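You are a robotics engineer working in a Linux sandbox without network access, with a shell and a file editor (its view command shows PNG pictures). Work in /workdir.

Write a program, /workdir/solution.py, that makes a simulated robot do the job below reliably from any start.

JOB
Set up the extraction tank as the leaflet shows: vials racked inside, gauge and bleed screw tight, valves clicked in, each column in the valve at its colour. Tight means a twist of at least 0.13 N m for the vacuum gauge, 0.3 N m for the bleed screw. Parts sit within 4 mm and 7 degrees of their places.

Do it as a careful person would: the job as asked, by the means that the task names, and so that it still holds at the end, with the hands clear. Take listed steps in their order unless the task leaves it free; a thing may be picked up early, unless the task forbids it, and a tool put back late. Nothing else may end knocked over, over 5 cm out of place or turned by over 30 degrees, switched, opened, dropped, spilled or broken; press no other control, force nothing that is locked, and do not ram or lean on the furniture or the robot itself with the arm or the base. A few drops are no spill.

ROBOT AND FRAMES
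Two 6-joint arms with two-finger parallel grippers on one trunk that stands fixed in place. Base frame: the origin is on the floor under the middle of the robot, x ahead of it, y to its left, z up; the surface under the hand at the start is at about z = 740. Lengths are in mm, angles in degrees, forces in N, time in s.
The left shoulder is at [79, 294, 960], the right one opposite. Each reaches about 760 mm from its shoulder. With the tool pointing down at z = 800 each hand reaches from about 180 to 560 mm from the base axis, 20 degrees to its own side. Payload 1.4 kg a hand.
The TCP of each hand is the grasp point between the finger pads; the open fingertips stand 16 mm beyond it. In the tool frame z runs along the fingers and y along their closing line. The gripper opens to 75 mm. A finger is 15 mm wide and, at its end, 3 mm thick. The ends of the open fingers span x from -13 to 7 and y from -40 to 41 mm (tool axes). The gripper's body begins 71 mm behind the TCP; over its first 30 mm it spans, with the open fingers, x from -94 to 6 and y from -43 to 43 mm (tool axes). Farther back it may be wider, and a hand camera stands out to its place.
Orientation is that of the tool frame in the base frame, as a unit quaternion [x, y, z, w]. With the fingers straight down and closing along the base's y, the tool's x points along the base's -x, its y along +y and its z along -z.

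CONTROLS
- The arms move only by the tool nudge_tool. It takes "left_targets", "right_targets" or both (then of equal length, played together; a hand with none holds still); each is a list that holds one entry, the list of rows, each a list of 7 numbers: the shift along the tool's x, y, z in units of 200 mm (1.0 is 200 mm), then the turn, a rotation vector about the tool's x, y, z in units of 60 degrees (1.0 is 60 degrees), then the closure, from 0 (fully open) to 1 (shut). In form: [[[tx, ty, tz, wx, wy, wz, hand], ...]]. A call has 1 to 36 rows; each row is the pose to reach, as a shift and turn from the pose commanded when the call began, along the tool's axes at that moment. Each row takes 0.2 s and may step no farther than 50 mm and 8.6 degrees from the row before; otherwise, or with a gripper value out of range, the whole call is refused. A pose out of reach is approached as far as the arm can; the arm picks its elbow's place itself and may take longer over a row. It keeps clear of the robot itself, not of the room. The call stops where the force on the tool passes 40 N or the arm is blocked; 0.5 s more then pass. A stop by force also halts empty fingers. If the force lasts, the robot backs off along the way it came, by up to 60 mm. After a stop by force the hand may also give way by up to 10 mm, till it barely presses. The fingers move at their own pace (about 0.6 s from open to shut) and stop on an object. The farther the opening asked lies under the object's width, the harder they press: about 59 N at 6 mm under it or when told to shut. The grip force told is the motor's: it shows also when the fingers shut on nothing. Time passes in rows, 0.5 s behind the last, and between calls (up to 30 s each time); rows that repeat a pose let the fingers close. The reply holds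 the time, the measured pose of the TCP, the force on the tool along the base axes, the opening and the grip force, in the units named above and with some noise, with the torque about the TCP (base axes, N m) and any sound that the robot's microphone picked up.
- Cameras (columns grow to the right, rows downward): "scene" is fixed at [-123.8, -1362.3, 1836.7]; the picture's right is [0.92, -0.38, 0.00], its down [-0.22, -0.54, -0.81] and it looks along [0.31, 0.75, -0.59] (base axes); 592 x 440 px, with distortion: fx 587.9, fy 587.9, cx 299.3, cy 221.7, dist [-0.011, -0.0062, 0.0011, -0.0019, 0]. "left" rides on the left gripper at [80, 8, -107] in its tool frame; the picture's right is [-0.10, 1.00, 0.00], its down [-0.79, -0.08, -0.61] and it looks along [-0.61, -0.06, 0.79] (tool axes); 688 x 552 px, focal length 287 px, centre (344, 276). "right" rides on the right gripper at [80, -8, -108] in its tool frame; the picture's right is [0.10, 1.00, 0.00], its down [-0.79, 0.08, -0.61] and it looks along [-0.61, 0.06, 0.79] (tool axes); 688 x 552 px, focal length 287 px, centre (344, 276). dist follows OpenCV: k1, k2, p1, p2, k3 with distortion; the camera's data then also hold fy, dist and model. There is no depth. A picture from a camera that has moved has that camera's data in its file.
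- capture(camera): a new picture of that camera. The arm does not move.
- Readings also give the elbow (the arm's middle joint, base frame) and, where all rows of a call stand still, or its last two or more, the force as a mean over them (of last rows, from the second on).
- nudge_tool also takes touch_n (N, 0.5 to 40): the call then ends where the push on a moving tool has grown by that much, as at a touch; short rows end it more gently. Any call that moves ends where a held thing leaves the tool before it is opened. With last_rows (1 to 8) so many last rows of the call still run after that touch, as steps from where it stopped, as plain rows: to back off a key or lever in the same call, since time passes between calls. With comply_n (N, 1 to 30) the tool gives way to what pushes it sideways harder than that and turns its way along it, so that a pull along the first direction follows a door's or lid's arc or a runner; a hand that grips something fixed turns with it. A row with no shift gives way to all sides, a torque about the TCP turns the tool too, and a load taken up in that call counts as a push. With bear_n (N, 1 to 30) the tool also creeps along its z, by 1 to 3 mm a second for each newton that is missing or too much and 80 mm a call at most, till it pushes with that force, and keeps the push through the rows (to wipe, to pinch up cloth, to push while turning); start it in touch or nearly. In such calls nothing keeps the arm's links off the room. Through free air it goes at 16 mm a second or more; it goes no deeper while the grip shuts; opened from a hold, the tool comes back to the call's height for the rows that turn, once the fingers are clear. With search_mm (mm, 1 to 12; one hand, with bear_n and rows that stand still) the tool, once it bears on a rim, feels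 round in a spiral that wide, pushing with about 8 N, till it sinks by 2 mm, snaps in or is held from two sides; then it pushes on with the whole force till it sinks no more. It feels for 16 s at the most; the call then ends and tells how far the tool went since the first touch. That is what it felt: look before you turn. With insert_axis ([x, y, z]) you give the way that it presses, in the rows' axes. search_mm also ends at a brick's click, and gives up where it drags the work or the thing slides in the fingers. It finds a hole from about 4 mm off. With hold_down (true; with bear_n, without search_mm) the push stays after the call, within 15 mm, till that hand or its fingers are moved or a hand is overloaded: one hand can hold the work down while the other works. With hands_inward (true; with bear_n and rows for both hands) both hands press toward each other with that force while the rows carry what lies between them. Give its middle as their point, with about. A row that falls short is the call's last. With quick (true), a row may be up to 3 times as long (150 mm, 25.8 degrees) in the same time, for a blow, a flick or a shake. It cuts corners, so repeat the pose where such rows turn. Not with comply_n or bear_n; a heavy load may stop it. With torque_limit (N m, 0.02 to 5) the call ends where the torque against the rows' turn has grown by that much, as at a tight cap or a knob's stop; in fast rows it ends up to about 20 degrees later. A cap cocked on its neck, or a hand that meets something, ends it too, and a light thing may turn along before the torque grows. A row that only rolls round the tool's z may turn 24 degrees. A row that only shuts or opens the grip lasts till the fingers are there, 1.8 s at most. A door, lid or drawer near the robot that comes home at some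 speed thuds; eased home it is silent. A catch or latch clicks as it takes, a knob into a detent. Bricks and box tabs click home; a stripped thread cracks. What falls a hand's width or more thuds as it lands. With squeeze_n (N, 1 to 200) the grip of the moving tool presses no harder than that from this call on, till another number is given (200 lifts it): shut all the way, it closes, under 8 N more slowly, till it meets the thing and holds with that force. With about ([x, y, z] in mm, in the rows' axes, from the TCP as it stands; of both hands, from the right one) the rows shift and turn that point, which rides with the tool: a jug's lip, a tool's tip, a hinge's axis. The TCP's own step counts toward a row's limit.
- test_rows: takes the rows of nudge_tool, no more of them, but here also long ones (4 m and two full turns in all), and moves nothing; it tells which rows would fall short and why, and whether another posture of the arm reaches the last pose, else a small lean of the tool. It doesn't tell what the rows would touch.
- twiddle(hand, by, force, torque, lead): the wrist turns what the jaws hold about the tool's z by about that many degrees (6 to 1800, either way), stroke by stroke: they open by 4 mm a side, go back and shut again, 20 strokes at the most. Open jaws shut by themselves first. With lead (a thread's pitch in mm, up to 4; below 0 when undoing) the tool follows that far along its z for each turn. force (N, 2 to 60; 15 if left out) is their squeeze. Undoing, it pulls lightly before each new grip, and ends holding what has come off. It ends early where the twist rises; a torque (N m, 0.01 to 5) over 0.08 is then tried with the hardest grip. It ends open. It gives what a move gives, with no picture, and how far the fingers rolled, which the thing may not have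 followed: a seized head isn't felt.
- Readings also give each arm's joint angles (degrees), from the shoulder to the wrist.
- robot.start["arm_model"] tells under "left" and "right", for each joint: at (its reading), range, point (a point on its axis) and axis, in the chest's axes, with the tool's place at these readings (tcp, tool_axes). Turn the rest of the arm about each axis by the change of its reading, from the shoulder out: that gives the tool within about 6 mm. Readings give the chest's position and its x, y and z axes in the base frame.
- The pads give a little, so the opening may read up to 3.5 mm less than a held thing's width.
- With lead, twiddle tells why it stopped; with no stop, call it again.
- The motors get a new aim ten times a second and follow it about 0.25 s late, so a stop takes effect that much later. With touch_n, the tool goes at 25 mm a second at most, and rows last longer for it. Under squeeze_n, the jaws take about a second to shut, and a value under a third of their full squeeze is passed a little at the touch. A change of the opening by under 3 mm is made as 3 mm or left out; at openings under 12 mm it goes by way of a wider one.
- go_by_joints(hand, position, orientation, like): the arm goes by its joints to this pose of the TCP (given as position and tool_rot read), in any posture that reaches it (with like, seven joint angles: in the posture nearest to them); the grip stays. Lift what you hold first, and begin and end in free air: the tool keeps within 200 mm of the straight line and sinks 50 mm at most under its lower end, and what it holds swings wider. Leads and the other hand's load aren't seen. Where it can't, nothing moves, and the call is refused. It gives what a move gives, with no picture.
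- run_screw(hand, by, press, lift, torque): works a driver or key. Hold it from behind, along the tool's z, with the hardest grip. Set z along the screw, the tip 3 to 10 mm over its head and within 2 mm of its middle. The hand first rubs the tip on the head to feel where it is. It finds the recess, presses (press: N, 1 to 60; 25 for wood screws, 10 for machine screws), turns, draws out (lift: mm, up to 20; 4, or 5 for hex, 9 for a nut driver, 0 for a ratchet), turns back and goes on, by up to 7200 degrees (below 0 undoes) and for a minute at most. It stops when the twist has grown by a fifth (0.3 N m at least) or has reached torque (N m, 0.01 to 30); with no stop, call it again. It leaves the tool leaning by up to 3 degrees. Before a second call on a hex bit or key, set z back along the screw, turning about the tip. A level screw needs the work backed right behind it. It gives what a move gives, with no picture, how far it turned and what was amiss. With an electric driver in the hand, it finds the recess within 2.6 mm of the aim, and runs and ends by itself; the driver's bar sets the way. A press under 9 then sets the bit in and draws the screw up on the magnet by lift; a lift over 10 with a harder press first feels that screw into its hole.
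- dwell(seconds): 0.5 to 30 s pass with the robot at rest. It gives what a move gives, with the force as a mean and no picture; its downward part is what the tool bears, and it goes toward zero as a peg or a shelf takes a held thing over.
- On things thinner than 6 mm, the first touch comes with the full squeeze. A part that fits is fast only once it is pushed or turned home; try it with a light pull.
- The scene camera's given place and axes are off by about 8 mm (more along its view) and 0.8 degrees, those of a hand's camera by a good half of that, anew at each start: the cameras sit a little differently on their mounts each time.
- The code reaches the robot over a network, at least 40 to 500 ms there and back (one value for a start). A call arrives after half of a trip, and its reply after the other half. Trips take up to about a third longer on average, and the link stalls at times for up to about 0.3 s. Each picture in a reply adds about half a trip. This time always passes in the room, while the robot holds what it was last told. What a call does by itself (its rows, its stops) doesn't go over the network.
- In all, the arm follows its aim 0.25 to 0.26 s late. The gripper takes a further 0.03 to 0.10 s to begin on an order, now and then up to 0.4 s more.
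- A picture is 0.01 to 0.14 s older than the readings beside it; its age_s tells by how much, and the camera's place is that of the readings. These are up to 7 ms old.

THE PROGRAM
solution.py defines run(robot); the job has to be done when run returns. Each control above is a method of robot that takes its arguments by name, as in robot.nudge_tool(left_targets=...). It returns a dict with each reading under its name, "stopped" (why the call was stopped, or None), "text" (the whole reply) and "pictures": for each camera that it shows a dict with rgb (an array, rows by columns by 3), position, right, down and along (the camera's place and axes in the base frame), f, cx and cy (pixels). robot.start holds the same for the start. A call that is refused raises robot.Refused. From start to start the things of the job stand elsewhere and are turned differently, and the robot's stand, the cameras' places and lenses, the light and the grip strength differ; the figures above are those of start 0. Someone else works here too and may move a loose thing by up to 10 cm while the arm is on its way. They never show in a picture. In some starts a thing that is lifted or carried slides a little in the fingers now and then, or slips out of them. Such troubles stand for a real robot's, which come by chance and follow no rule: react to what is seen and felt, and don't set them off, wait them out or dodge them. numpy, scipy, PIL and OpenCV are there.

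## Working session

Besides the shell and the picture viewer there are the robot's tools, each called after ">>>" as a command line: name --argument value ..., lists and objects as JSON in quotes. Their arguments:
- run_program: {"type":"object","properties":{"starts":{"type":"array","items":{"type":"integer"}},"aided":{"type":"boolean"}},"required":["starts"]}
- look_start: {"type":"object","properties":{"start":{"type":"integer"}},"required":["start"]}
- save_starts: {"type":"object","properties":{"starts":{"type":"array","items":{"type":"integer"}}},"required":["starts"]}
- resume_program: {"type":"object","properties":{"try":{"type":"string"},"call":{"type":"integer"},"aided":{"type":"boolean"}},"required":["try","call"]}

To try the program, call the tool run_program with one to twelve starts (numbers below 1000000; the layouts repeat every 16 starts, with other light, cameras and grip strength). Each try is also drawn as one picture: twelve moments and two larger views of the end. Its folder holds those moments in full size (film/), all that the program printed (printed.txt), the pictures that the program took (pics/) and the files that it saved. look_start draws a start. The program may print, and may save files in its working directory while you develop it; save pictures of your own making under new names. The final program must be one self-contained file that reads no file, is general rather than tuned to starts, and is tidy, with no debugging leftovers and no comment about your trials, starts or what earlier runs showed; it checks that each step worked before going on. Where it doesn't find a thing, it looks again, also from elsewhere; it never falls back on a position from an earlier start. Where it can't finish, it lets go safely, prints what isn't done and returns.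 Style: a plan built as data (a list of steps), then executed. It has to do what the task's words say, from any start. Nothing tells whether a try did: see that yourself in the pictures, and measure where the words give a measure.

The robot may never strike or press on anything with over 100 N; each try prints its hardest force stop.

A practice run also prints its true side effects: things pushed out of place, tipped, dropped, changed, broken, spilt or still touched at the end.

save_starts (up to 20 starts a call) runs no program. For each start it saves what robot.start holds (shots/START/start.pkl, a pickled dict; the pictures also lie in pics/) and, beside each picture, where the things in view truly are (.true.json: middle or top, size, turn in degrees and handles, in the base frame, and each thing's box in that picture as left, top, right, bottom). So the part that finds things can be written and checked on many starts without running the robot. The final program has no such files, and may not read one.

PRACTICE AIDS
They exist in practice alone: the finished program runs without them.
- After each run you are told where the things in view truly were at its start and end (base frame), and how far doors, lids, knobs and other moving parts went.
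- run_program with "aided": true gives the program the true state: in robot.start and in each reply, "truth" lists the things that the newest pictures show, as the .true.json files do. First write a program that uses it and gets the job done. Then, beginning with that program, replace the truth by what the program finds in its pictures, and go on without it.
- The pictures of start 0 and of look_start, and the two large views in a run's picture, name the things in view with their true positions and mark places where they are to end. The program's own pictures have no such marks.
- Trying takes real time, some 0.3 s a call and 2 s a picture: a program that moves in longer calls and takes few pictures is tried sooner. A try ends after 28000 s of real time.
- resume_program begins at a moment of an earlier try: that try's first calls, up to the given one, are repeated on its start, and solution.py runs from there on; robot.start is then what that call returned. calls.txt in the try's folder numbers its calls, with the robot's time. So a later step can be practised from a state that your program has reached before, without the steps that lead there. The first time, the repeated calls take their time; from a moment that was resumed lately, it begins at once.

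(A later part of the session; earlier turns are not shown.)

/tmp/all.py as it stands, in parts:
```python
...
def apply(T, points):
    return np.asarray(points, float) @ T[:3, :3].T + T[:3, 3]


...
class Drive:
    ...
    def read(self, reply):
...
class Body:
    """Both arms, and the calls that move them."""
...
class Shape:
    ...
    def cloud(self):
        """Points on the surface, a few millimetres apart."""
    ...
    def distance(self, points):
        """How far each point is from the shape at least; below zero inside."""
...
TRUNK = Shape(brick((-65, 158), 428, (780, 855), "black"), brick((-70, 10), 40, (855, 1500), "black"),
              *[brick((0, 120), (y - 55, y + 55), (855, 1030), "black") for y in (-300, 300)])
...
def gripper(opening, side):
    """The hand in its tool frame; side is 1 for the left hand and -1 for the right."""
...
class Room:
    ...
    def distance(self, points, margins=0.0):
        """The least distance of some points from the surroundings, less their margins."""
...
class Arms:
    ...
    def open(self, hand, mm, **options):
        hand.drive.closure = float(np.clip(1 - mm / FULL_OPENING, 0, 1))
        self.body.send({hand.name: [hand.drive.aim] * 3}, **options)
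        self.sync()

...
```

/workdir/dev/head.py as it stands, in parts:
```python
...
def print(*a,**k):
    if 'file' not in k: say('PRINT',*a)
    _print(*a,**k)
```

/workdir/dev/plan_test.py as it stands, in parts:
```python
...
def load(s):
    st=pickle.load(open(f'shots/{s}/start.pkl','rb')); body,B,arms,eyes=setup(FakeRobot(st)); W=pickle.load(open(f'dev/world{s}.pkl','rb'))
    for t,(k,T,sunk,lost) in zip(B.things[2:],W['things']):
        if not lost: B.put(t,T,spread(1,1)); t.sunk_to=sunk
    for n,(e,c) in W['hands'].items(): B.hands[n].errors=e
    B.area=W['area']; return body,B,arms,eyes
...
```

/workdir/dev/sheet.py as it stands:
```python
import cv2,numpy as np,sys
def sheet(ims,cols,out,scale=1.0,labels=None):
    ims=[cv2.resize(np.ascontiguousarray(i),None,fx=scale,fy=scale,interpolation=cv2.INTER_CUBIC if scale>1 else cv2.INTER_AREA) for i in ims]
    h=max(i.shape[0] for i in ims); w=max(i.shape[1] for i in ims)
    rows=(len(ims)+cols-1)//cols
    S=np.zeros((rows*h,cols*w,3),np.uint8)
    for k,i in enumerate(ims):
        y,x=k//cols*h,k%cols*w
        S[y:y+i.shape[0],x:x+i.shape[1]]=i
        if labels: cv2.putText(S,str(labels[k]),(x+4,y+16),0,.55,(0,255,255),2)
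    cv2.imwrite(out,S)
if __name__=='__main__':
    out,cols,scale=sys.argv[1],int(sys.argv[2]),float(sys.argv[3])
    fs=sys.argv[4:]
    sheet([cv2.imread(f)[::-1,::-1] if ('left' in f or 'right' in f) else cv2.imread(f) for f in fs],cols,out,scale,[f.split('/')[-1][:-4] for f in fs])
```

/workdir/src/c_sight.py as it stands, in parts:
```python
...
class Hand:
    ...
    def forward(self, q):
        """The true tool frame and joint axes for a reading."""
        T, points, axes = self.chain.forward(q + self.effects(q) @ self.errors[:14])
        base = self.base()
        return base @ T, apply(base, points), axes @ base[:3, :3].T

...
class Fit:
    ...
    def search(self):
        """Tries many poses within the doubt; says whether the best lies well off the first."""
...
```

```bash
cd /workdir; export OPENBLAS_NUM_THREADS=1; cat dev/lib.py | head -40; cat dev/plan_test.py; cat > /tmp/r.py <<'E'
import pickle,re,collections,numpy as np,glob
exec(''.join(open(f).read() for f in sorted(glob.glob('/workdir/src/*.py'))))
np.set_printoptions(precision=0,suppress=True,linewidth=200)
D=pickle.load(open('runs/011_start0/reach.pkl','rb'))
st=pickle.load(open('shots/0/start.pkl','rb')); B=Body(type('R',(),dict(start=st)))
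for n,a,q,t,o in D:
    if 'short' not in t: continue
    m=re.search(r'\(row (\d+): ([^;]*); short by ([\d.]+) mm',t); k=int(m.group(1)); ch=B.drives[n].chain
    p=a+(q-a)*k/36; T,J,_=ch.forward(p); w=apply(T,ch.wrist); s=1 if n=='left' else -1
    g=apply(T,gripper(75,s).cloud); dg=TRUNK.distance(g); 
    print(n[0],k,m.group(2)[:26],m.group(3),'q',np.degrees(p),'tcp',T[:3,3],'wrist',w,'knee',J[3],'| hand %.0f'%dg.min(),gripper(75,s).cloud[dg.argmin()],'knee %.0f wrist %.0f'%(TRUNK.distance(J[3:4])[0],TRUNK.distance(w[None])[0]))
E
python3 /tmp/r.py | sort -k4,8 | cut -c1-220
```

```text
"""loads src/*.py into one namespace; offline stubs"""
import glob,pickle,sys,types,numpy as np,cv2,os
np.set_printoptions(precision=2,suppress=True,linewidth=190)
sys.path.insert(0,'/workdir/dev')
for _f in sorted(glob.glob('/workdir/src/*.py')): exec(compile(open(_f).read(),_f,'exec'))
from sheet import sheet
class FakeRobot:
    def __init__(s,start): s.start=start
def offline(start):
    body=Body(FakeRobot(start)); return body,Belief(body,start['pictures'])
def draw(view,fits,s=2,gain=150,crop=None):
    im=cv2.resize(np.clip(view.image*gain,0,255).astype(np.uint8)[...,::-1],None,fx=s,fy=s,interpolation=cv2.INTER_CUBIC)
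    im=np.ascontiguousarray(im)
    for f in fits:
        if not hasattr(f,'errors'): continue
        px=view.project(np.eye(4),apply(f.relative,f.points))[0]
        for p,e,u in zip(px,f.errors,f.sure):
            c=(0,255,0) if abs(e)<.6 and u>.5 else (0,255,255) if abs(e)<1.2 and u>.5 else (0,0,255)
            cv2.circle(im,tuple(np.round(((p+.5)*s-.5)*16).astype(int)),int(8*s**.5),c,-1,cv2.LINE_AA,4)
    if crop is not None:
        x,y,r=crop; x=int(np.clip(x,r,688-r)); y=int(np.clip(y,r,552-r)); im=im[(y-r)*s:(y+r)*s,(x-r)*s:(x+r)*s]
    return np.ascontiguousarray(im[::-1,::-1])
KIND={'vacuum tank':'tank','vial rack':'rack','tank lid':'lid','collection vial':'vial','vacuum gauge':'gauge','bleed screw':'screw'}
def true_things(s):
    from truth import things
    out=[]; cols=None
    for t in things(s%16):
        if t['name'] in KIND: out.append((KIND[t['name']],frame([*t['centre'][:2],t['foot_top_z'][0]],spin(t['yaw']))))
    return out
def readings_of(p): return {n:(q-BACKLASH*p['way']*(n==p['hand']),p['opening'] if n==p['hand'] else 75.) for n,q in p['qs'].items()}
def scene_of(B,thing): return [(t.shape,t.pose()) for t in B.known()+list(B.hands.values()) if t is not thing]
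from rep import *
def load(s):
    st=pickle.load(open(f'shots/{s}/start.pkl','rb')); body,B,arms,eyes=setup(FakeRobot(st)); W=pickle.load(open(f'dev/world{s}.pkl','rb'))
    for t,(k,T,sunk,lost) in zip(B.things[2:],W['things']):
        if not lost: B.put(t,T,spread(1,1)); t.sunk_to=sunk
    for n,(e,c) in W['hands'].items(): B.hands[n].errors=e
    B.area=W['area']; return body,B,arms,eyes
def show(P,hand,grip,seat,final):
    a=np.degrees(np.arctan2(grip.frame[0,2],-grip.frame[2,2])); return '%s%d/%.0f%s'%(hand.name[0],round(a),P.cost,'' if seat is final else '>hole' if seat.host else '>bench')
def do(B,t,seat):
    o=[]
    for k in range(3):
        t0=time.time(); P=Planner(B,t)
        try: h,g,first=P.plan(seat,lambda p:np.zeros(len(p),bool))
        except Trouble as e: o.append('FAIL'); first=seat; h=None
        if h: o.append(show(P,h,g,first,seat)+('(%.0fs)'%(time.time()-t0) if time.time()-t0>4 else ''))
        B.put(t,seat_frame(first),spread(1,1),first.host)
        if first is seat: break
    return ''.join(o)
if __name__=='__main__':
  for s in map(int,sys.argv[2:]):
    body,B,arms,eyes=load(s); p=eyes.parts; tank,rack,lid=p['tank'][0],p['rack'][0],p['lid'][0]
    P0=Planner(B,rack); tank.local=frame([min(float(sys.argv[1]),tank.local[0,3]),tank.local[1,3],740],spin(-90)); L=lid.local; lid.lost=True
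    o=[do(B,rack,Seat(tank,frame([0,0,12.7]),80))]; lid.lost=False; lid.local=frame([tank.local[0,3]-100,tank.local[1,3],740],spin(-90))
    o+=['V']+[do(B,v,Seat(rack,frame([x,0,9.2]),71)) for v,x in zip(p['vial'],SLOTS)]
    o+=['L',do(B,lid,Seat(tank,frame([0,0,86.7]),6)),'G',do(B,p['gauge'][0],Seat(lid,frame([-STUD,0,26]),11)),do(B,p['screw'][0],Seat(lid,frame([STUD,0,26]),11))]
    o+=['v']+[do(B,v,Seat(lid,frame([x,0,15.6]),10)) for v,x in zip(p['valve'],SLOTS) if not v.lost]
    o+=['C']+[do(B,p[c][0],Seat(lid,frame([x,0,37.6]),10)) for c,x in zip(COLOURS,SLOTS)]
    print(s,*o,flush=True)
l 34 joint 4 at its end (1 is a 25.0 q [ 57.  52.  54.  65. 128. -99.] tcp [455. -59. 939.] wrist [ 327. -113. 1042.] knee [ 321. -103. 1114.] | hand 148 [ -94.  -60. -101.] knee 201 wrist 187
l 36 joint 4 at its end (1 is a 18.0 q [  51.   40.   73.   62.  116. -102.] tcp [437.   6. 921.] wrist [ 338.  -47. 1051.] knee [ 334.  -42. 1125.] | hand 138 [ -94.  -60. -101.] knee 214 wrist 196
l 36 joint 4 at its end (1 is a 21.0 q [ 63.  50.  73.  59. 126. -88.] tcp [387. -43. 867.] wrist [ 270. -108.  975.] knee [ 271. -110. 1049.] | hand 82 [ -94.  -60. -101.] knee 151 wrist 120
r 34 joint 4 at its end (1 is a 21.0 q [ 68.  34.  75.  70. 122. -86.] tcp [334.  39. 963.] wrist [ 219.   88. 1082.] knee [ 219.   86. 1156.] | hand 113 [-38.  53. -32.] knee 159 wrist 157
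l 32 joint 4, 6 at its end (1 i 12.0 q [ 65.  32.  65.  83.  85. -91.] tcp [266. -61. 969.] wrist [ 237.  -72. 1138.] knee [ 237.  -72. 1212.] | hand 93 [-94.  62. -71.] knee 182 wrist 173
l 35 joint 4, 6 at its end (1 i 10.0 q [  46.   59.   41.   84.   78. -108.] tcp [409. -49. 867.] wrist [ 405.  -52. 1039.] knee [ 408.  -56. 1112.] | hand 156 [-94. -62. -71.] knee 257 wrist 247
l 32 joint 6 at its end (1 is a 10.0 q [  50.   34.   89.   46.  111. -103.] tcp [429.  11. 890.] wrist [ 328.  -25. 1024.] knee [ 319.  -14. 1097.] | hand 129 [ -94.  -60. -101.] knee 231 wrist 170
l 33 joint 6 at its end (1 is a 10.0 q [ 62.  35.  93.  47. 110. -95.] tcp [346. -30. 863.] wrist [ 251.  -61. 1003.] knee [ 248.  -55. 1077.] | hand 55 [-94. -60. -86.] knee 190 wrist 148
l 33 joint 6 at its end (1 is a 9.0 q [  47.   36.  102.   38.   96. -104.] tcp [384.  41. 798.] wrist [325.  14. 958.] knee [ 322.   18. 1032.] | hand 103 [ -94.  -60. -101.] knee 177 wrist 167
l 35 joint 6 at its end (1 is a 11.0 q [ 66.  42.  63.  74.  84. -86.] tcp [ 267. -100.  904.] wrist [ 243. -112. 1074.] knee [ 242. -112. 1148.] | hand 67 [-25. -44. -12.] knee 133 wrist 133
l 36 joint 6 at its end (1 is a 11.0 q [ 70.  24.  88.  66.  80. -82.] tcp [200. -50. 918.] wrist [ 187.  -57. 1089.] knee [ 187.  -55. 1163.] | hand 46 [  4. -40.  16.] knee 177 wrist 177
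l 36 joint 6 at its end (1 is a 6.0 q [  47.   30.  127.   20.  100. -103.] tcp [332. 112. 755.] wrist [269.  76. 911.] knee [267.  78. 985.] | hand 48 [ -94.  -60. -101.] knee 130 wrist 111
l 36 joint 6 at its end (1 is a 6.0 q [ 57.   7. 111.  61. 111. -94.] tcp [310.  98. 949.] wrist [ 221.   50. 1089.] knee [ 220.   52. 1163.] | hand 101 [-28. -46. -17.] knee 193 wrist 195
r 31 joint 6 at its end (1 is a 6.0 q [ 60.  -7. 137.  45. 103. -93.] tcp [ 249. -134.  886.] wrist [ 171. -108. 1037.] knee [ 168. -114. 1111.] | hand 41 [-32.  48. -22.] knee 131 wrist 137
r 33 joint 6 at its end (1 is a 12.0 q [  52.   66.   46.   70.   80. -104.] tcp [384.  92. 781.] wrist [372. 100. 953.] knee [ 374.  103. 1027.] | hand 128 [-94.  62. -71.] knee 216 wrist 214
r 34 joint 6 at its end (1 is a 9.0 q [ 61.  29. 111.  38. 103. -91.] tcp [304. -26. 817.] wrist [231.   8. 969.] knee [ 229.    6. 1043.] | hand 20 [-94.  60. -78.] knee 188 wrist 114
r 35 joint 6 at its end (1 is a 7.0 q [ 55.  35. 110.  32. 106. -97.] tcp [348. -39. 788.] wrist [268.   1. 935.] knee [ 266.   -2. 1009.] | hand 57 [ -94.   60. -101.] knee 154 wrist 110
r 31 the arm can't take that po 29.0 q [ 66.  62.  58.  52. 112. -91.] tcp [365. 136. 803.] wrist [263. 162. 938.] knee [ 259.  153. 1012.] | hand 66 [ -94.   60. -101.] knee 139 wrist 105
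l 20 the arm would meet the rob 11.0 q [ 31.  15. 139.  32. 127.  60.] tcp [270. 255. 795.] wrist [267. 176. 948.] knee [ 273.  173. 1022.] | hand 4 [  92.    4. -125.] knee 153 wrist 109
l 25 the arm would meet the rob 8.0 q [ 48.   8. 140.   7. 125.  35.] tcp [317. 130. 828.] wrist [240. 102. 979.] knee [ 219.  125. 1046.] | hand 7 [  92.  -20. -125.] knee 120 wrist 124
l 26 the arm would meet the rob 6.0 q [-51.  11. 135.  40.  81.  29.] tcp [218. 421. 820.] wrist [216. 494. 976.] knee [ 221.  500. 1050.] | hand 3 [  6.  55. -37.] knee 145 wrist 121
l 27 the arm would meet the rob 11.0 q [-61.  24. 156.   3.  43. -75.] tcp [221. 399. 739.] wrist [150. 460. 883.] knee [152. 463. 957.] | hand -23 [   7.  -60. -101.] knee 102 wrist 32
l 28 the arm would meet the rob 16.0 q [ 57.  24. 124.   9. 119.  38.] tcp [307.  21. 800.] wrist [242.  16. 959.] knee [ 226.   41. 1027.] | hand -1 [  92.  -20. -125.] knee 172 wrist 104
l 28 the arm would meet the rob 4.0 q [-37.  -9. 149.  38.  93.  73.] tcp [223. 381. 829.] wrist [208. 412. 997.] knee [ 206.  410. 1071.] | hand 6 [-35.  50. -27.] knee 86 wrist 88
l 28 the arm would meet the rob 6.0 q [-62.  16. 125.  60.  72.  25.] tcp [203. 421. 863.] wrist [186. 535. 991.] knee [ 198.  559. 1060.] | hand 2 [-11.  43.  -2.] knee 204 wrist 136
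l 29 the arm would meet the rob 7.0 q [ 36.  20. 151.  24. 118. -46.] tcp [225. 311. 785.] wrist [215. 189. 905.] knee [230. 178. 977.] | hand -1 [  6. -62. -71.] knee 110 wrist 57
l 30 the arm would meet the rob 14.0 q [ 58.  18. 146. -16. 140.  42.] tcp [315. 102. 801.] wrist [201.  76. 928.] knee [181. 109. 991.] | hand -7 [  80.   12. -143.] knee 136 wrist 73
l 31 the arm would meet the rob 4.0 q [ 52. -40. 145.  71. 123. -83.] tcp [229. 290. 967.] wrist [ 128.  214. 1083.] knee [ 124.  219. 1157.] | hand -14 [-71. -60. -94.] knee 127 wrist 53
l 32 the arm would meet the rob 12.0 q [ 69.  41.  88.  57.  98. -46.] tcp [242. -26. 823.] wrist [207. -88. 979.] knee [ 209.  -95. 1053.] | hand 5 [-57. -58. -49.] knee 150 wrist 124
l 32 the arm would meet the rob 18.0 q [ 57.  23. 122.  35.  77. -87.] tcp [234.  43. 790.] wrist [232.  37. 962.] knee [ 232.   37. 1036.] | hand 2 [-63. -59. -53.] knee 181 wrist 107
l 32 the arm would meet the rob 6.0 q [  3. -28. 149.  63. 101. 103.] tcp [189. 283. 872.] wrist [ 192.  293. 1043.] knee [ 198.  293. 1117.] | hand -2 [-94.  62. -71.] knee 87 wrist 72
l 32 the arm would meet the rob 8.0 q [ -4.  -8. 156.  30. 108.  79.] tcp [222. 320. 800.] wrist [227. 310. 971.] knee [ 225.  310. 1045.] | hand 4 [  6.  59. -56.] knee 105 wrist 107
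l 33 the arm would meet the rob 11.0 q [ -8.  19. 147.  31.  71.  41.] tcp [197. 236. 785.] wrist [260. 327. 917.] knee [281. 330. 988.] | hand -0 [  6.  57. -42.] knee 133 wrist 102
l 33 the arm would meet the rob 12.0 q [ 55.   5. 153. -22. 135.  33.] tcp [317. 104. 839.] wrist [197. 101. 963.] knee [ 168.  143. 1017.] | hand -5 [  80.  -12. -143.] knee 102 wrist 108
l 33 the arm would meet the rob 19.0 q [ 59.  24. 154. -47.  83.  -6.] tcp [225.  -9. 768.] wrist [190.  82. 909.] knee [161. 130. 958.] | hand -18 [   7.  -60. -101.] knee 103 wrist 54
l 33 the arm would meet the rob 8.0 q [ 51.   5. 141.   7. 124.  43.] tcp [306. 102. 836.] wrist [226.  93. 988.] knee [ 205.  120. 1054.] | hand 5 [  92.    4. -110.] knee 125 wrist 133
l 33 the arm would meet the rob 8.0 q [ 66.  51. 122. -64. 126.   8.] tcp [ 350. -118.  781.] wrist [217. -50. 867.] knee [189.  14. 891.] | hand 2 [ -21.  -23. -215.] knee 36 wrist 59
l 34 the arm would meet the rob 15.0 q [ 69.  52.  78.  61.  94. -18.] tcp [215. -34. 786.] wrist [ 218. -110.  940.] knee [ 223. -123. 1012.] | hand -3 [-17. -62. -71.] knee 122 wrist 85
l 34 the arm would meet the rob 19.0 q [ 73.  56.  64.  58. 116.  81.] tcp [ 230. -154.  796.] wrist [ 197. -164.  965.] knee [ 197. -161. 1039.] | hand -13 [ 92. -20. -96.] knee 84 wrist 81
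l 34 the arm would meet the rob 20.0 q [ 64.  35. 122. -11. 116.  31.] tcp [297. -55. 762.] wrist [222. -26. 915.] knee [204.  11. 976.] | hand -9 [  92.  -20. -125.] knee 121 wrist 64
l 34 the arm would meet the rob 5.0 q [ 65.  35. 126.  27. 115. -66.] tcp [269. 110. 762.] wrist [188.  30. 891.] knee [192.  20. 964.] | hand -22 [ -94.  -60. -101.] knee 109 wrist 36
l 34 the arm would meet the rob 6.0 q [ 33.  25. 126.  55.  90.  -1.] tcp [192. 216. 818.] wrist [285. 153. 948.] knee [ 313.  135. 1014.] | hand 2 [  6. -40.  13.] knee 159 wrist 127
l 34 the arm would meet the rob 7.0 q [ 69.  48.  86.  62. 110. -46.] tcp [266.  11. 804.] wrist [211. -86. 935.] knee [ 219. -105. 1006.] | hand -4 [-94. -60. -94.] knee 140 wrist 80
l 34 the arm would meet the rob 8.0 q [ 66.  48.  89.  75. 106. -22.] tcp [226.  77. 826.] wrist [215. -55. 936.] knee [231. -91. 998.] | hand -1 [-94. -62. -71.] knee 143 wrist 81
l 35 the arm would meet the rob 12.0 q [ 67.  48.  81.  28.  63. -46.] tcp [ 212. -188.  798.] wrist [ 242. -138.  959.] knee [ 231. -111. 1028.] | hand 0 [-42. -55. -37.] knee 134 wrist 104
l 35 the arm would meet the rob 16.0 q [ 63.  32. 109.  39.  95.  98.] tcp [196. -39. 788.] wrist [220. -22. 957.] knee [ 221.  -22. 1031.] | hand -5 [  6.  59. -56.] knee 176 wrist 102
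l 35 the arm would meet the rob 16.0 q [ 69.  36. 115. -15.  87.  -3.] tcp [ 225. -151.  783.] wrist [201. -72. 934.] knee [183. -24. 987.] | hand -9 [  7. -60. -94.] knee 132 wrist 79
l 35 the arm would meet the rob 3.0 q [ -72.  -15.  154.   56.   27. -104.] tcp [220. 376. 886.] wrist [104. 433. 999.] knee [ 110.  450. 1071.] | hand -8 [ 92.  -8. -96.] knee 95 wrist 78
l 35 the arm would meet the rob 5.0 q [ 60.  32. 118.  20.  83. -38.] tcp [233.  10. 753.] wrist [231.   0. 925.] knee [225.  11. 998.] | hand 2 [-94. -62. -71.] knee 143 wrist 73
l 36 the arm would meet the rob 11.0 q [ 65.  44.  91.  44.  86. 116.] tcp [ 205. -125.  785.] wrist [240. -81. 948.] knee [ 239.  -79. 1022.] | hand -2 [  6.  60. -64.] knee 166 wrist 93
l 36 the arm would meet the rob 12.0 q [ 66.  47.  90.  44.  94. -70.] tcp [269. -48. 767.] wrist [228. -86. 929.] knee [ 229.  -88. 1003.] | hand -3 [-94. -62. -71.] knee 148 wrist 74
l 36 the arm would meet the rob 17.0 q [ 62.  60.  91. -19.  24. -40.] tcp [ 183. -224.  768.] wrist [ 285. -117.  856.] knee [259. -69. 906.] | hand -7 [-19. -43.  -2.] knee 101 wrist 127
l 36 the arm would meet the rob 7.0 q [-28.   9. 158.   8. 102.  63.] tcp [222. 383. 752.] wrist [222. 387. 924.] knee [215. 383. 997.] | hand 1 [-65.  62. -71.] knee 95 wrist 69
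r 23 the arm would meet the rob 6.0 q [-63.  11. 139.  38.  64.  39.] tcp [ 229. -419.  833.] wrist [ 167. -509.  965.] knee [ 171. -517. 1039.] | hand 2 [-16. -57. -42.] knee 162 wrist 110
r 24 the arm would meet the rob 6.0 q [ 54.  11. 141.  31. 113. -49.] tcp [ 251. -199.  819.] wrist [ 196. -112.  956.] knee [ 199. -108. 1030.] | hand -2 [-94.  60. -78.] knee 137 wrist 101
r 24 the arm would meet the rob 6.0 q [-57.   2. 148.  28.  70.  55.] tcp [ 238. -409.  823.] wrist [ 172. -475.  968.] knee [ 171. -473. 1042.] | hand 0 [-37. -59. -56.] knee 118 wrist 113
r 25 the arm would meet the rob 4.0 q [ 23. -43. 147.  32.  97.   3.] tcp [ 274. -227.  949.] wrist [ 191. -244. 1099.] knee [ 144. -264. 1152.] | hand -0 [  80.   12. -143.] knee 122 wrist 71
r 26 the arm would meet the rob 8.0 q [ 10. -29. 142.  44.  91.   1.] tcp [ 252. -268.  912.] wrist [ 228. -270. 1082.] knee [ 199. -275. 1151.] | hand -3 [  92.   20. -125.] knee 121 wrist 108
r 27 the arm would meet the rob 5.0 q [ 39.  13. 138.  35. 116.  82.] tcp [ 252. -189.  792.] wrist [ 250. -148.  959.] knee [ 257. -143. 1033.] | hand 5 [  92.   -4. -110.] knee 137 wrist 104
r 28 the arm would meet the rob 18.0 q [ 61.  15. 136.  21. 107. -84.] tcp [279. -97. 809.] wrist [192. -65. 955.] knee [ 188.  -74. 1028.] | hand -8 [-94.  62. -71.] knee 171 wrist 100
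r 28 the arm would meet the rob 6.0 q [ 55.  11. 132.  32.  98. -81.] tcp [ 273. -113.  823.] wrist [216. -78. 982.] knee [ 213.  -83. 1056.] | hand 13 [-76.  60. -60.] knee 162 wrist 127
r 29 the arm would meet the rob 16.0 q [ 53.  18. 133.   5. 101.  19.] tcp [277. -43. 793.] wrist [242. -57. 961.] knee [ 224.  -82. 1028.] | hand -6 [  92.   20. -110.] knee 163 wrist 106
r 29 the arm would meet the rob 3.0 q [-52.  10. 155.  17.  47. -79.] tcp [ 230. -384.  774.] wrist [ 174. -446.  925.] knee [ 176. -448.  999.] | hand -7 [  7.  52. -94.] knee 93 wrist 70
r 30 the arm would meet the rob 11.0 q [ 52.  12. 138.  33. 115.  85.] tcp [ 227. -137.  792.] wrist [ 213. -107.  961.] knee [ 215. -104. 1035.] | hand -15 [ 92.  20. -96.] knee 141 wrist 106
r 30 the arm would meet the rob 18.0 q [ 55.  22. 153. -40. 109.  14.] tcp [290. -52. 768.] wrist [206. -95. 912.] knee [ 176. -137.  964.] | hand -11 [  80.   12. -143.] knee 108 wrist 57
r 30 the arm would meet the rob 4.0 q [ 25.  -2. 152.  31. 145.  77.] tcp [ 264. -330.  838.] wrist [ 228. -223.  968.] knee [ 229. -223. 1042.] | hand 13 [  80.  -12. -143.] knee 109 wrist 108
r 31 the arm would meet the rob 10.0 q [ 38.   2. 147.  26.  74. -69.] tcp [ 221. -164.  799.] wrist [ 227. -168.  971.] knee [ 222. -172. 1044.] | hand 0 [-45.  57. -42.] knee 102 wrist 107
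r 31 the arm would meet the rob 11.0 q [ 47.   8. 146.  10. 101.  31.] tcp [ 237. -124.  785.] wrist [ 222. -125.  957.] knee [ 208. -140. 1028.] | hand -11 [ 92.  20. -96.] knee 105 wrist 102
r 31 the arm would meet the rob 3.0 q [-50.  32. 129.  46.  68.  28.] tcp [ 226. -372.  793.] wrist [ 231. -501.  907.] knee [ 253. -526.  973.] | hand 6 [  6. -62. -71.] knee 118 wrist 73
r 31 the arm would meet the rob 6.0 q [ 64.  33. 113.  18. 140.  60.] tcp [321.   6. 806.] wrist [220.  35. 943.] knee [ 211.   16. 1014.] | hand 1 [  80.  -12. -143.] knee 159 wrist 88
r 32 the arm would meet the rob 12.0 q [ 60.  32. 124.  13. 137.  68.] tcp [313. -56. 767.] wrist [227. -16. 911.] knee [220. -28. 983.] | hand -1 [  80.  -12. -143.] knee 128 wrist 69
r 32 the arm would meet the rob 12.0 q [ 75.  69.  45.  51. 149.  65.] tcp [316. 196. 815.] wrist [195. 215. 935.] knee [ 191.  197. 1007.] | hand -6 [  80.  -12. -143.] knee 71 wrist 75
r 32 the arm would meet the rob 5.0 q [ 52.   6. 137.  23.  84. -23.] tcp [220. -95. 817.] wrist [221. -95. 989.] knee [ 210. -109. 1061.] | hand 3 [  6.  57. -42.] knee 136 wrist 134
r 32 the arm would meet the rob 5.0 q [-58.  13. 128.  56.  77.  30.] tcp [ 205. -420.  857.] wrist [ 198. -520.  997.] knee [ 209. -537. 1068.] | hand 4 [  0. -43.  -2.] knee 182 wrist 142
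r 33 the arm would meet the rob 10.0 q [ 43. -15. 162.  -8.  77. -14.] tcp [ 231. -102.  834.] wrist [ 195. -173.  987.] knee [ 160. -206. 1043.] | hand -7 [ 92.  20. -96.] knee 40 wrist 75
r 33 the arm would meet the rob 10.0 q [ 69.  56. 109. -55. 131.   9.] tcp [348. 167. 779.] wrist [213. 102. 863.] knee [188.  37. 888.] | hand -2 [ -21.   23. -215.] knee 33 wrist 55
r 33 the arm would meet the rob 5.0 q [ 60.  19. 117.  42.  89. -15.] tcp [211. -54. 833.] wrist [ 220.  -18. 1001.] knee [ 218.  -21. 1075.] | hand 4 [  6.  48. -22.] knee 208 wrist 146
r 33 the arm would meet the rob 6.0 q [ 77.  52. 106. -44. 126.  11.] tcp [272. 219. 791.] wrist [159. 131. 887.] knee [144.  65. 917.] | hand -9 [  48.   12. -143.] knee 62 wrist 32
r 33 the arm would meet the rob 9.0 q [ 38.  12. 157.   8. 109. -89.] tcp [ 271. -255.  773.] wrist [ 206. -184.  916.] knee [ 203. -187.  990.] | hand -11 [ -94.   60. -101.] knee 83 wrist 61
r 34 the arm would meet the rob 6.0 q [-43. -57. 168.  27.  43. -36.] tcp [ 249. -336.  896.] wrist [ 133. -368. 1019.] knee [  96. -334. 1073.] | hand -12 [ -31.   30. -185.] knee 43 wrist 13
r 35 the arm would meet the rob 13.0 q [ 61.  54. 128. -76. 142.  11.] tcp [389.  31. 778.] wrist [233.  11. 849.] knee [199. -51. 869.] | hand 21 [ -21.   23. -215.] knee 41 wrist 75
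r 35 the arm would meet the rob 15.0 q [ 71.  63.  66.  49. 138.  84.] tcp [309. 131. 758.] wrist [219. 160. 902.] knee [218. 157. 976.] | hand -6 [  80.  -12. -143.] knee 98 wrist 61
r 35 the arm would meet the rob 16.0 q [ 65.  24. 122.  25.  99.  44.] tcp [191.  -5. 788.] wrist [196.  -3. 960.] knee [ 191.  -14. 1033.] | hand -7 [  6.  60. -64.] knee 178 wrist 105
r 35 the arm would meet the rob 6.0 q [ 57.  28. 120.  33.  92. -57.] tcp [255. -75. 781.] wrist [233. -29. 945.] knee [ 234.  -27. 1019.] | hand 1 [-94.  62. -71.] knee 164 wrist 90
r 35 the arm would meet the rob 8.0 q [  -5.    2.  160.   17.   92. -106.] tcp [ 235. -363.  772.] wrist [ 223. -313.  936.] knee [ 222. -313. 1010.] | hand -3 [-94.  62. -71.] knee 102 wrist 81
r 35 the arm would meet the rob 9.0 q [ 63.  36. 118. -16.  63. -26.] tcp [216. 139. 782.] wrist [233.  45. 926.] knee [211.   1. 980.] | hand 2 [-51.  57. -46.] knee 125 wrist 75
r 36 the arm would meet the rob 11.0 q [ 29.   6. 157.  12.  96.  47.] tcp [ 199. -204.  761.] wrist [ 220. -210.  932.] knee [ 214. -214. 1006.] | hand -11 [ 92.  20. -96.] knee 94 wrist 77
r 36 the arm would meet the rob 18.0 q [ 48.  34. 139. -24.  38. -53.] tcp [204.  25. 753.] wrist [256. -80. 879.] knee [ 231. -108.  943.] | hand -3 [-76.  60. -60.] knee 88 wrist 98
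r 36 the arm would meet the rob 18.0 q [ 72.  13. 140. -35. 144.  23.] tcp [299.  30. 903.] wrist [156.  -7. 991.] knee [ 136.  -69. 1026.] | hand -5 [  92.   20. -125.] knee 126 wrist 136
r 36 the arm would meet the rob 5.0 q [ 65.  62.  62.  59.  98. 112.] tcp [252. 156. 752.] wrist [266. 141. 922.] knee [267. 145. 996.] | hand 16 [  92.   -4. -125.] knee 141 wrist 108
```

```bash
cd /workdir; grep -h "reach\|REFUSED" runs/010_start*/log.txt | grep -o "(row[^)]*)\|out of reach[^|]*\|REFUSED.*" | cut -c1-170 | sed 's/[0-9.]\+/N/g' | sort | uniq -c | sort -rn | head; sed -n '/STEP (.screw_test/,$p' runs/011_start13/log.txt | grep -v "lag \|  look" | cut -c1-190 | head -120
```

```text
  48   115 STEP ('screw_test', 'screw', (3,), [(0, 0)], [(12, 30, 5)])
  48   115 OFFSET 0 0
  48   115  plan screw [ 494.  -452.5  752.8] axis [-0.  0.  1.] right a15 w26 [ 0.   0.  20.5] cost 0.1  0.5s
  52   124   straddle (491 -451 766 y-15 p15) err [1.1 0.1 1.7] open 40
  53   125   grasp 24.5/26.0 54N
  57   130   carry (469 -262 910 y0 p14) open 24.5 [-3.9 -1.1 27.1] lean 1.1
  62   138    lower [-0.3 -1.1 15.1] -> [ 0.8 -1.4  7.5] F [-1.1  1.2  6.2]
  63   140     push 3 [ 0.6 -1.4  7.3] F [-2.9 -0.5  4.6] lean 0.4
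  64   140     push 0 [ 0.8 -1.4  7.4] F [-1.7  2.2  0.8] lean 0.5
  64   140   peck True [1.3 0.9 7.4] lean 0.5
  65   140   TELL held belief [112.    1.9  32.6] true [([473.0, -269.0, 879.0], -79.0, 0)] [([482.0, -157.0, 848.0], -95.0, 0)]
  69   145   TELL released belief [111.7   2.1  35.4] true [([473.0, -269.0, 879.0], -79.0, 0)] [([482.0, -157.0, 848.0], -95.0, 0)]
  73   149   straddle (471 -267 892 y0 p15) err [-1.1 -0.7  1.2] open 40
  74   153    swing 110: 0.05 ft -0.02 err [ 0.4 -1.3  0.1] o 38.4 0N
  74   153   PROBE squeeze 30 press 5 span 200
  76   157    swing -40: 0.35 ft 0.19 err [-0.5 -1.  -1.3] o 25.2 26N
  77   159    swing -40: 0.48 ft 0.22 err [-1.2 -1.4 -1.1] o 25.2 26N
  78   161    swing -40: 0.36 ft 0.25 err [-1.5 -0.1 -1.6] o 25.2 26N
  79   163    swing -40: 0.23 ft 0.21 err [-0.2  0.  -1.3] o 25.2 26N
  80   165    swing -40: 0.21 ft 0.18 err [ 0.1  1.2 -0.9] o 25.2 26N
  83   167   TELL stroke 0 belief [112.9   0.6  32.7] true [([473.0, -268.0, 878.0], 86.0, 0)] [([482.0, -157.0, 848.0], -95.0, 0)]
  84   174    swing 200: -0.09 ft -0.04 err [-0.4  1.9  1.4] o 40.1 0N
  84   174   PROBE squeeze 30 press 5 span 200
  86   178    swing -40: 0.30 ft 0.27 err [-0.3  0.8  0.1] o 25.2 27N
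  87   179    swing -40: 0.34 ft 0.22 err [ 0.  -0.5 -0.2] o 25.2 27N
  88   181    swing -40: 0.32 ft 0.27 err [ 0.5 -1.1 -0.6] o 25.2 27N
  89   183    swing -40: 0.34 ft 0.29 err [ 0.7 -1.   0.2] o 25.2 27N
  90   185    swing -40: 0.30 ft 0.23 err [ 0.6 -1.   0.1] o 25.2 26N
  93   187   TELL stroke 1 belief [113.5   0.5  32. ] true [([473.0, -269.0, 877.0], -111.0, 0)] [([482.0, -157.0, 848.0], -95.0, 0)]
  94   194    swing 200: -0.07 ft -0.06 err [ 0.5 -0.5  0.4] o 40.1 0N
  94   194   PROBE squeeze 30 press 5 span 200
  96   198    swing -40: 0.22 ft 0.22 err [-0.4 -0.8 -1.4] o 24.8 32N
  97   200    swing -40: 0.41 ft 0.25 err [-1.2 -1.  -1.6] o 24.8 32N
  98   202    swing -40: 0.37 ft 0.30 err [-1.7 -1.  -1.6] o 24.8 32N
  99   204    swing -40: 0.32 ft 0.26 err [-0.7  0.5 -1.2] o 24.8 32N
 100   206    swing -40: 0.18 ft 0.24 err [-0.   1.3 -1.7] o 24.8 31N
 103   208   TELL stroke 2 belief [113.8   0.5  31.3] true [([473.0, -268.0, 876.0], 61.0, 0)] [([482.0, -157.0, 848.0], -95.0, 0)]
 104   215    swing 200: -0.01 ft -0.03 err [ 0.4 -1.3  0.5] o 39.8 0N
 104   215   PROBE squeeze 30 press 5 span 200
 106   219    swing -40: 0.26 ft 0.20 err [-1.4 -2.1 -1. ] o 25.2 26N
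 107   221    swing -40: 0.28 ft 0.28 err [-3.1 -1.1 -1.5] o 25.2 26N
 108   222    swing -40: 0.31 ft 0.25 err [-3.3  0.3 -1.8] o 25.2 26N
 109   224    swing -40: 0.36 ft 0.27 err [-1.2  1.8 -1.8] o 24.8 32N
 110   226    swing -40: 0.32 ft 0.29 err [-0.5  2.2 -2.2] o 24.8 32N
 113   229   TELL stroke 3 belief [114.    0.5  30.8] true [([473.0, -268.0, 875.0], -120.0, 0)] [([482.0, -156.0, 848.0], -95.0, 0)]
 114   236    swing 200: -0.02 ft -0.02 err [ 0.1  0.3 -0.3] o 39.8 0N
 114   236   PROBE squeeze 30 press 5 span 200
 116   239    swing -40: 0.22 ft 0.23 err [-0.5  0.4 -1.6] o 24.8 26N
 117   241    swing -40: 0.37 ft 0.29 err [-0.4  0.6 -1.5] o 24.8 26N
 118   243    swing -40: 0.38 ft 0.20 err [ 1.  -0.1 -2.3] o 24.5 31N
 119   245    swing -40: 0.39 ft 0.25 err [ 1.2 -0.7 -1.5] o 24.5 31N
 120   247    swing -40: 0.27 ft 0.26 err [-0.6 -0.5 -1.8] o 24.5 31N
 123   249   TELL stroke 4 belief [114.1   0.   28.7] true [([472.0, -268.0, 875.0], 59.0, 0)] [([482.0, -156.0, 848.0], -95.0, 0)]
 124   256    swing 200: -0.01 ft -0.01 err [ 1.3  2.1 -0.4] o 39.4 0N
 124   256   PROBE squeeze 30 press 5 span 200
 126   260    swing -40: 0.27 ft 0.24 err [-1.   0.4 -1.9] o 24.8 32N
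 127   262    swing -40: 0.32 ft 0.28 err [-1.1  0.6 -2.2] o 24.8 32N
 128   263    swing -40: 0.31 ft 0.25 err [-1.5 -0.2 -2.1] o 24.8 32N
 129   265    swing -40: 0.33 ft 0.27 err [-0.9  0.3 -1.3] o 24.8 32N
 130   267    swing -40: 0.43 ft 0.25 err [-1.   0.6 -1.5] o 24.8 32N
 133   269   TELL stroke 5 belief [114.2   0.   28.2] true [([472.0, -268.0, 874.0], -136.0, 0)] [([482.0, -156.0, 848.0], -95.0, 0)]
 134   276    swing 200: -0.15 ft -0.07 err [ 1.2 -1.   0.4] o 39.8 0N
 134   276   PROBE squeeze 30 press 5 span 200
 136   280    swing -40: 0.14 ft 0.19 err [-1.   0.1 -1.5] o 24.5 31N
 137   282    swing -40: 0.23 ft 0.20 err [-1.1  0.3 -1.3] o 24.5 32N
 138   284    swing -40: 0.39 ft 0.27 err [-1.2 -0.  -1.7] o 24.5 32N
 139   286    swing -40: 0.45 ft 0.18 err [-0.2  0.1 -1. ] o 24.5 32N
 140   288    swing -40: 0.39 ft 0.25 err [-0.7  1.4 -1.3] o 24.8 32N
 143   290   TELL stroke 6 belief [114.2   0.3  27.8] true [([473.0, -268.0, 873.0], 39.0, 0)] [([482.0, -156.0, 848.0], -95.0, 0)]
 144   297    swing 200: 0.36 ft -0.07 err [-2.6  0.2 -2.3] o 39.8 0N
 144   297   PROBE squeeze 30 press 5 span 200
 146   301    swing -40: 0.50 ft 0.23 err [-1.4  0.7 -3.1] o 24.8 27N
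 147   302    swing -40: 0.38 ft 0.30 err [-1.5  0.8 -3.2] o 24.8 27N
 148   304    swing -40: 0.24 ft 0.30 err [-0.6  0.2 -3.7] o 24.8 27N
 149   306    swing -40: 0.11 ft 0.27 err [ 0.6 -1.2 -3.1] o 24.5 32N
 150   308    swing -40: -0.05 ft 0.24 err [-0.8 -1.  -3.3] o 24.5 32N
 153   310   TELL stroke 7 belief [114.7   0.3  27.1] true [([472.0, -268.0, 872.0], -144.0, 0)] [([482.0, -156.0, 848.0], -95.0, 0)]
 154   317    swing 200: -0.13 ft -0.03 err [0.6 1.9 1.5] o 39.4 0N
 154   317   PROBE squeeze 30 press 5 span 200
 156   321    swing -40: 0.38 ft 0.26 err [-0.4  1.  -0.6] o 24.8 26N
 157   323    swing -40: 0.35 ft 0.23 err [-0.   0.4 -1.4] o 24.5 31N
 158   325    swing -40: 0.35 ft 0.26 err [-0.  -0.1 -1.5] o 24.5 32N
 159   327    swing -40: 0.42 ft 0.24 err [-0.1 -0.3 -0.6] o 24.5 33N
 160   329    swing -40: 0.16 ft 0.24 err [-0.6 -0.1 -1.2] o 24.5 32N
 163   331   TELL stroke 8 belief [114.6   0.3  26.8] true [([472.0, -268.0, 872.0], 39.0, 0)] [([482.0, -156.0, 848.0], -95.0, 0)]
 164   338    swing 200: -0.13 ft 0.00 err [-0.3  0.2 -0.3] o 39.4 0N
 164   338   PROBE squeeze 30 press 5 span 200
 166   342    swing -40: 0.19 ft 0.31 err [-1.1 -0.5 -2.4] o 24.5 26N
 167   343    swing -40: 0.31 ft 0.26 err [-1.6 -0.7 -2.5] o 24.8 26N
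 168   345    swing -40: 0.30 ft 0.26 err [-2.7  0.8 -3. ] o 24.8 26N
 169   347    swing -40: 0.41 ft 0.25 err [-1.7  1.3 -2.2] o 24.8 26N
 170   349    swing -40: 0.30 ft 0.14 err [-0.7  1.8 -2.6] o 24.8 25N
 173   351   TELL stroke 9 belief [113.1  -0.4  25.8] true [([472.0, -268.0, 871.0], -140.0, 0)] [([482.0, -156.0, 848.0], -95.0, 0)]
 174   358    swing 200: -0.13 ft -0.07 err [1.5 0.1 0.3] o 39.8 0N
 174   358   PROBE squeeze 30 press 5 span 200
 176   362    swing -40: 0.08 ft 0.27 err [-1.1 -0.1 -1.9] o 24.8 26N
 177   364    swing -40: 0.19 ft 0.27 err [-1.4 -0.7 -2.1] o 24.8 26N
 178   366    swing -40: 0.38 ft 0.26 err [-1.9  0.4 -2.5] o 24.8 26N
 179   368    swing -40: 0.53 ft 0.16 err [-0.8  0.3 -2. ] o 24.8 26N
 180   370    swing -40: 0.50 ft 0.25 err [-0.7  1.1 -2.4] o 24.8 27N
 183   372   TELL stroke 10 belief [113.2  -0.1  25.3] true [([473.0, -268.0, 870.0], 43.0, 0)] [([482.0, -156.0, 848.0], -95.0, 0)]
 184   379    swing 200: 0.19 ft -0.08 err [-0.1  0.2 -1.1] o 39.8 0N
 184   379   PROBE squeeze 30 press 5 span 200
 186   382    swing -40: 0.55 ft 0.25 err [-0.6 -0.1 -2.7] o 24.5 32N
 187   384    swing -40: 0.29 ft 0.24 err [-2.  -0.9 -2.9] o 24.8 32N
 188   386    swing -40: 0.31 ft 0.28 err [-2.5  0.8 -2.7] o 24.8 32N
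 189   388    swing -40: 0.39 ft 0.34 err [-1.3  0.8 -3.2] o 24.5 32N
 190   390    swing -40: 0.22 ft 0.22 err [-1.1  1.6 -4.2] o 24.8 32N
 193   392   TELL stroke 11 belief [113.2  -0.1  25. ] true [([472.0, -268.0, 870.0], -80.0, 0)] [([482.0, -156.0, 848.0], -95.0, 0)]
 197   396   TELL end belief [113.2  -0.1  24.8] true [([472.0, -268.0, 870.0], -80.0, 0)] [([482.0, -156.0, 848.0], -95.0, 0)]
 197   396 STEP ('screw_test', 'gauge', (3,), [(0, 0)], [(8, 20, 3)])
 197   396 OFFSET 0 0
 197   396  plan gauge [ 282.9 -488.1  756.5] axis [-0.  0.  1.] right a30 w40 [ 0.  0. 25.] cost 0.5  0.4s
 201   404      <nudge_tool> stopped in row 4 (right hand): the force on the tool passed its limit at 47 N (the readings are from after the stop) (hand on the robot's body); the commanded po
 203   406      <nudge_tool> stopped in row 4 (right hand): the force on the tool passed its limit at 48 N (the readings are from after the stop) (hand on the robot's body); the commanded po
 205   408   straddle (279 -484 770 y-45 p30) err [ 1.5 -0.7 -0.8] open 54
 206   409   grasp 39.1/40.0 54N
 210   417   carry (483 -49 909 y31 p30) open 39.1 [ 4.7 -5.4 25. ] lean 2.5
 214   424    lower [ 0.1 -0.2 14.5] -> [0.6 1.3 4.3] F [0.  0.5 5.3]
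 215   425     push 3 [0.7 1.2 3.9] F [-2.9 -1.6  3.8] lean 0.3
```

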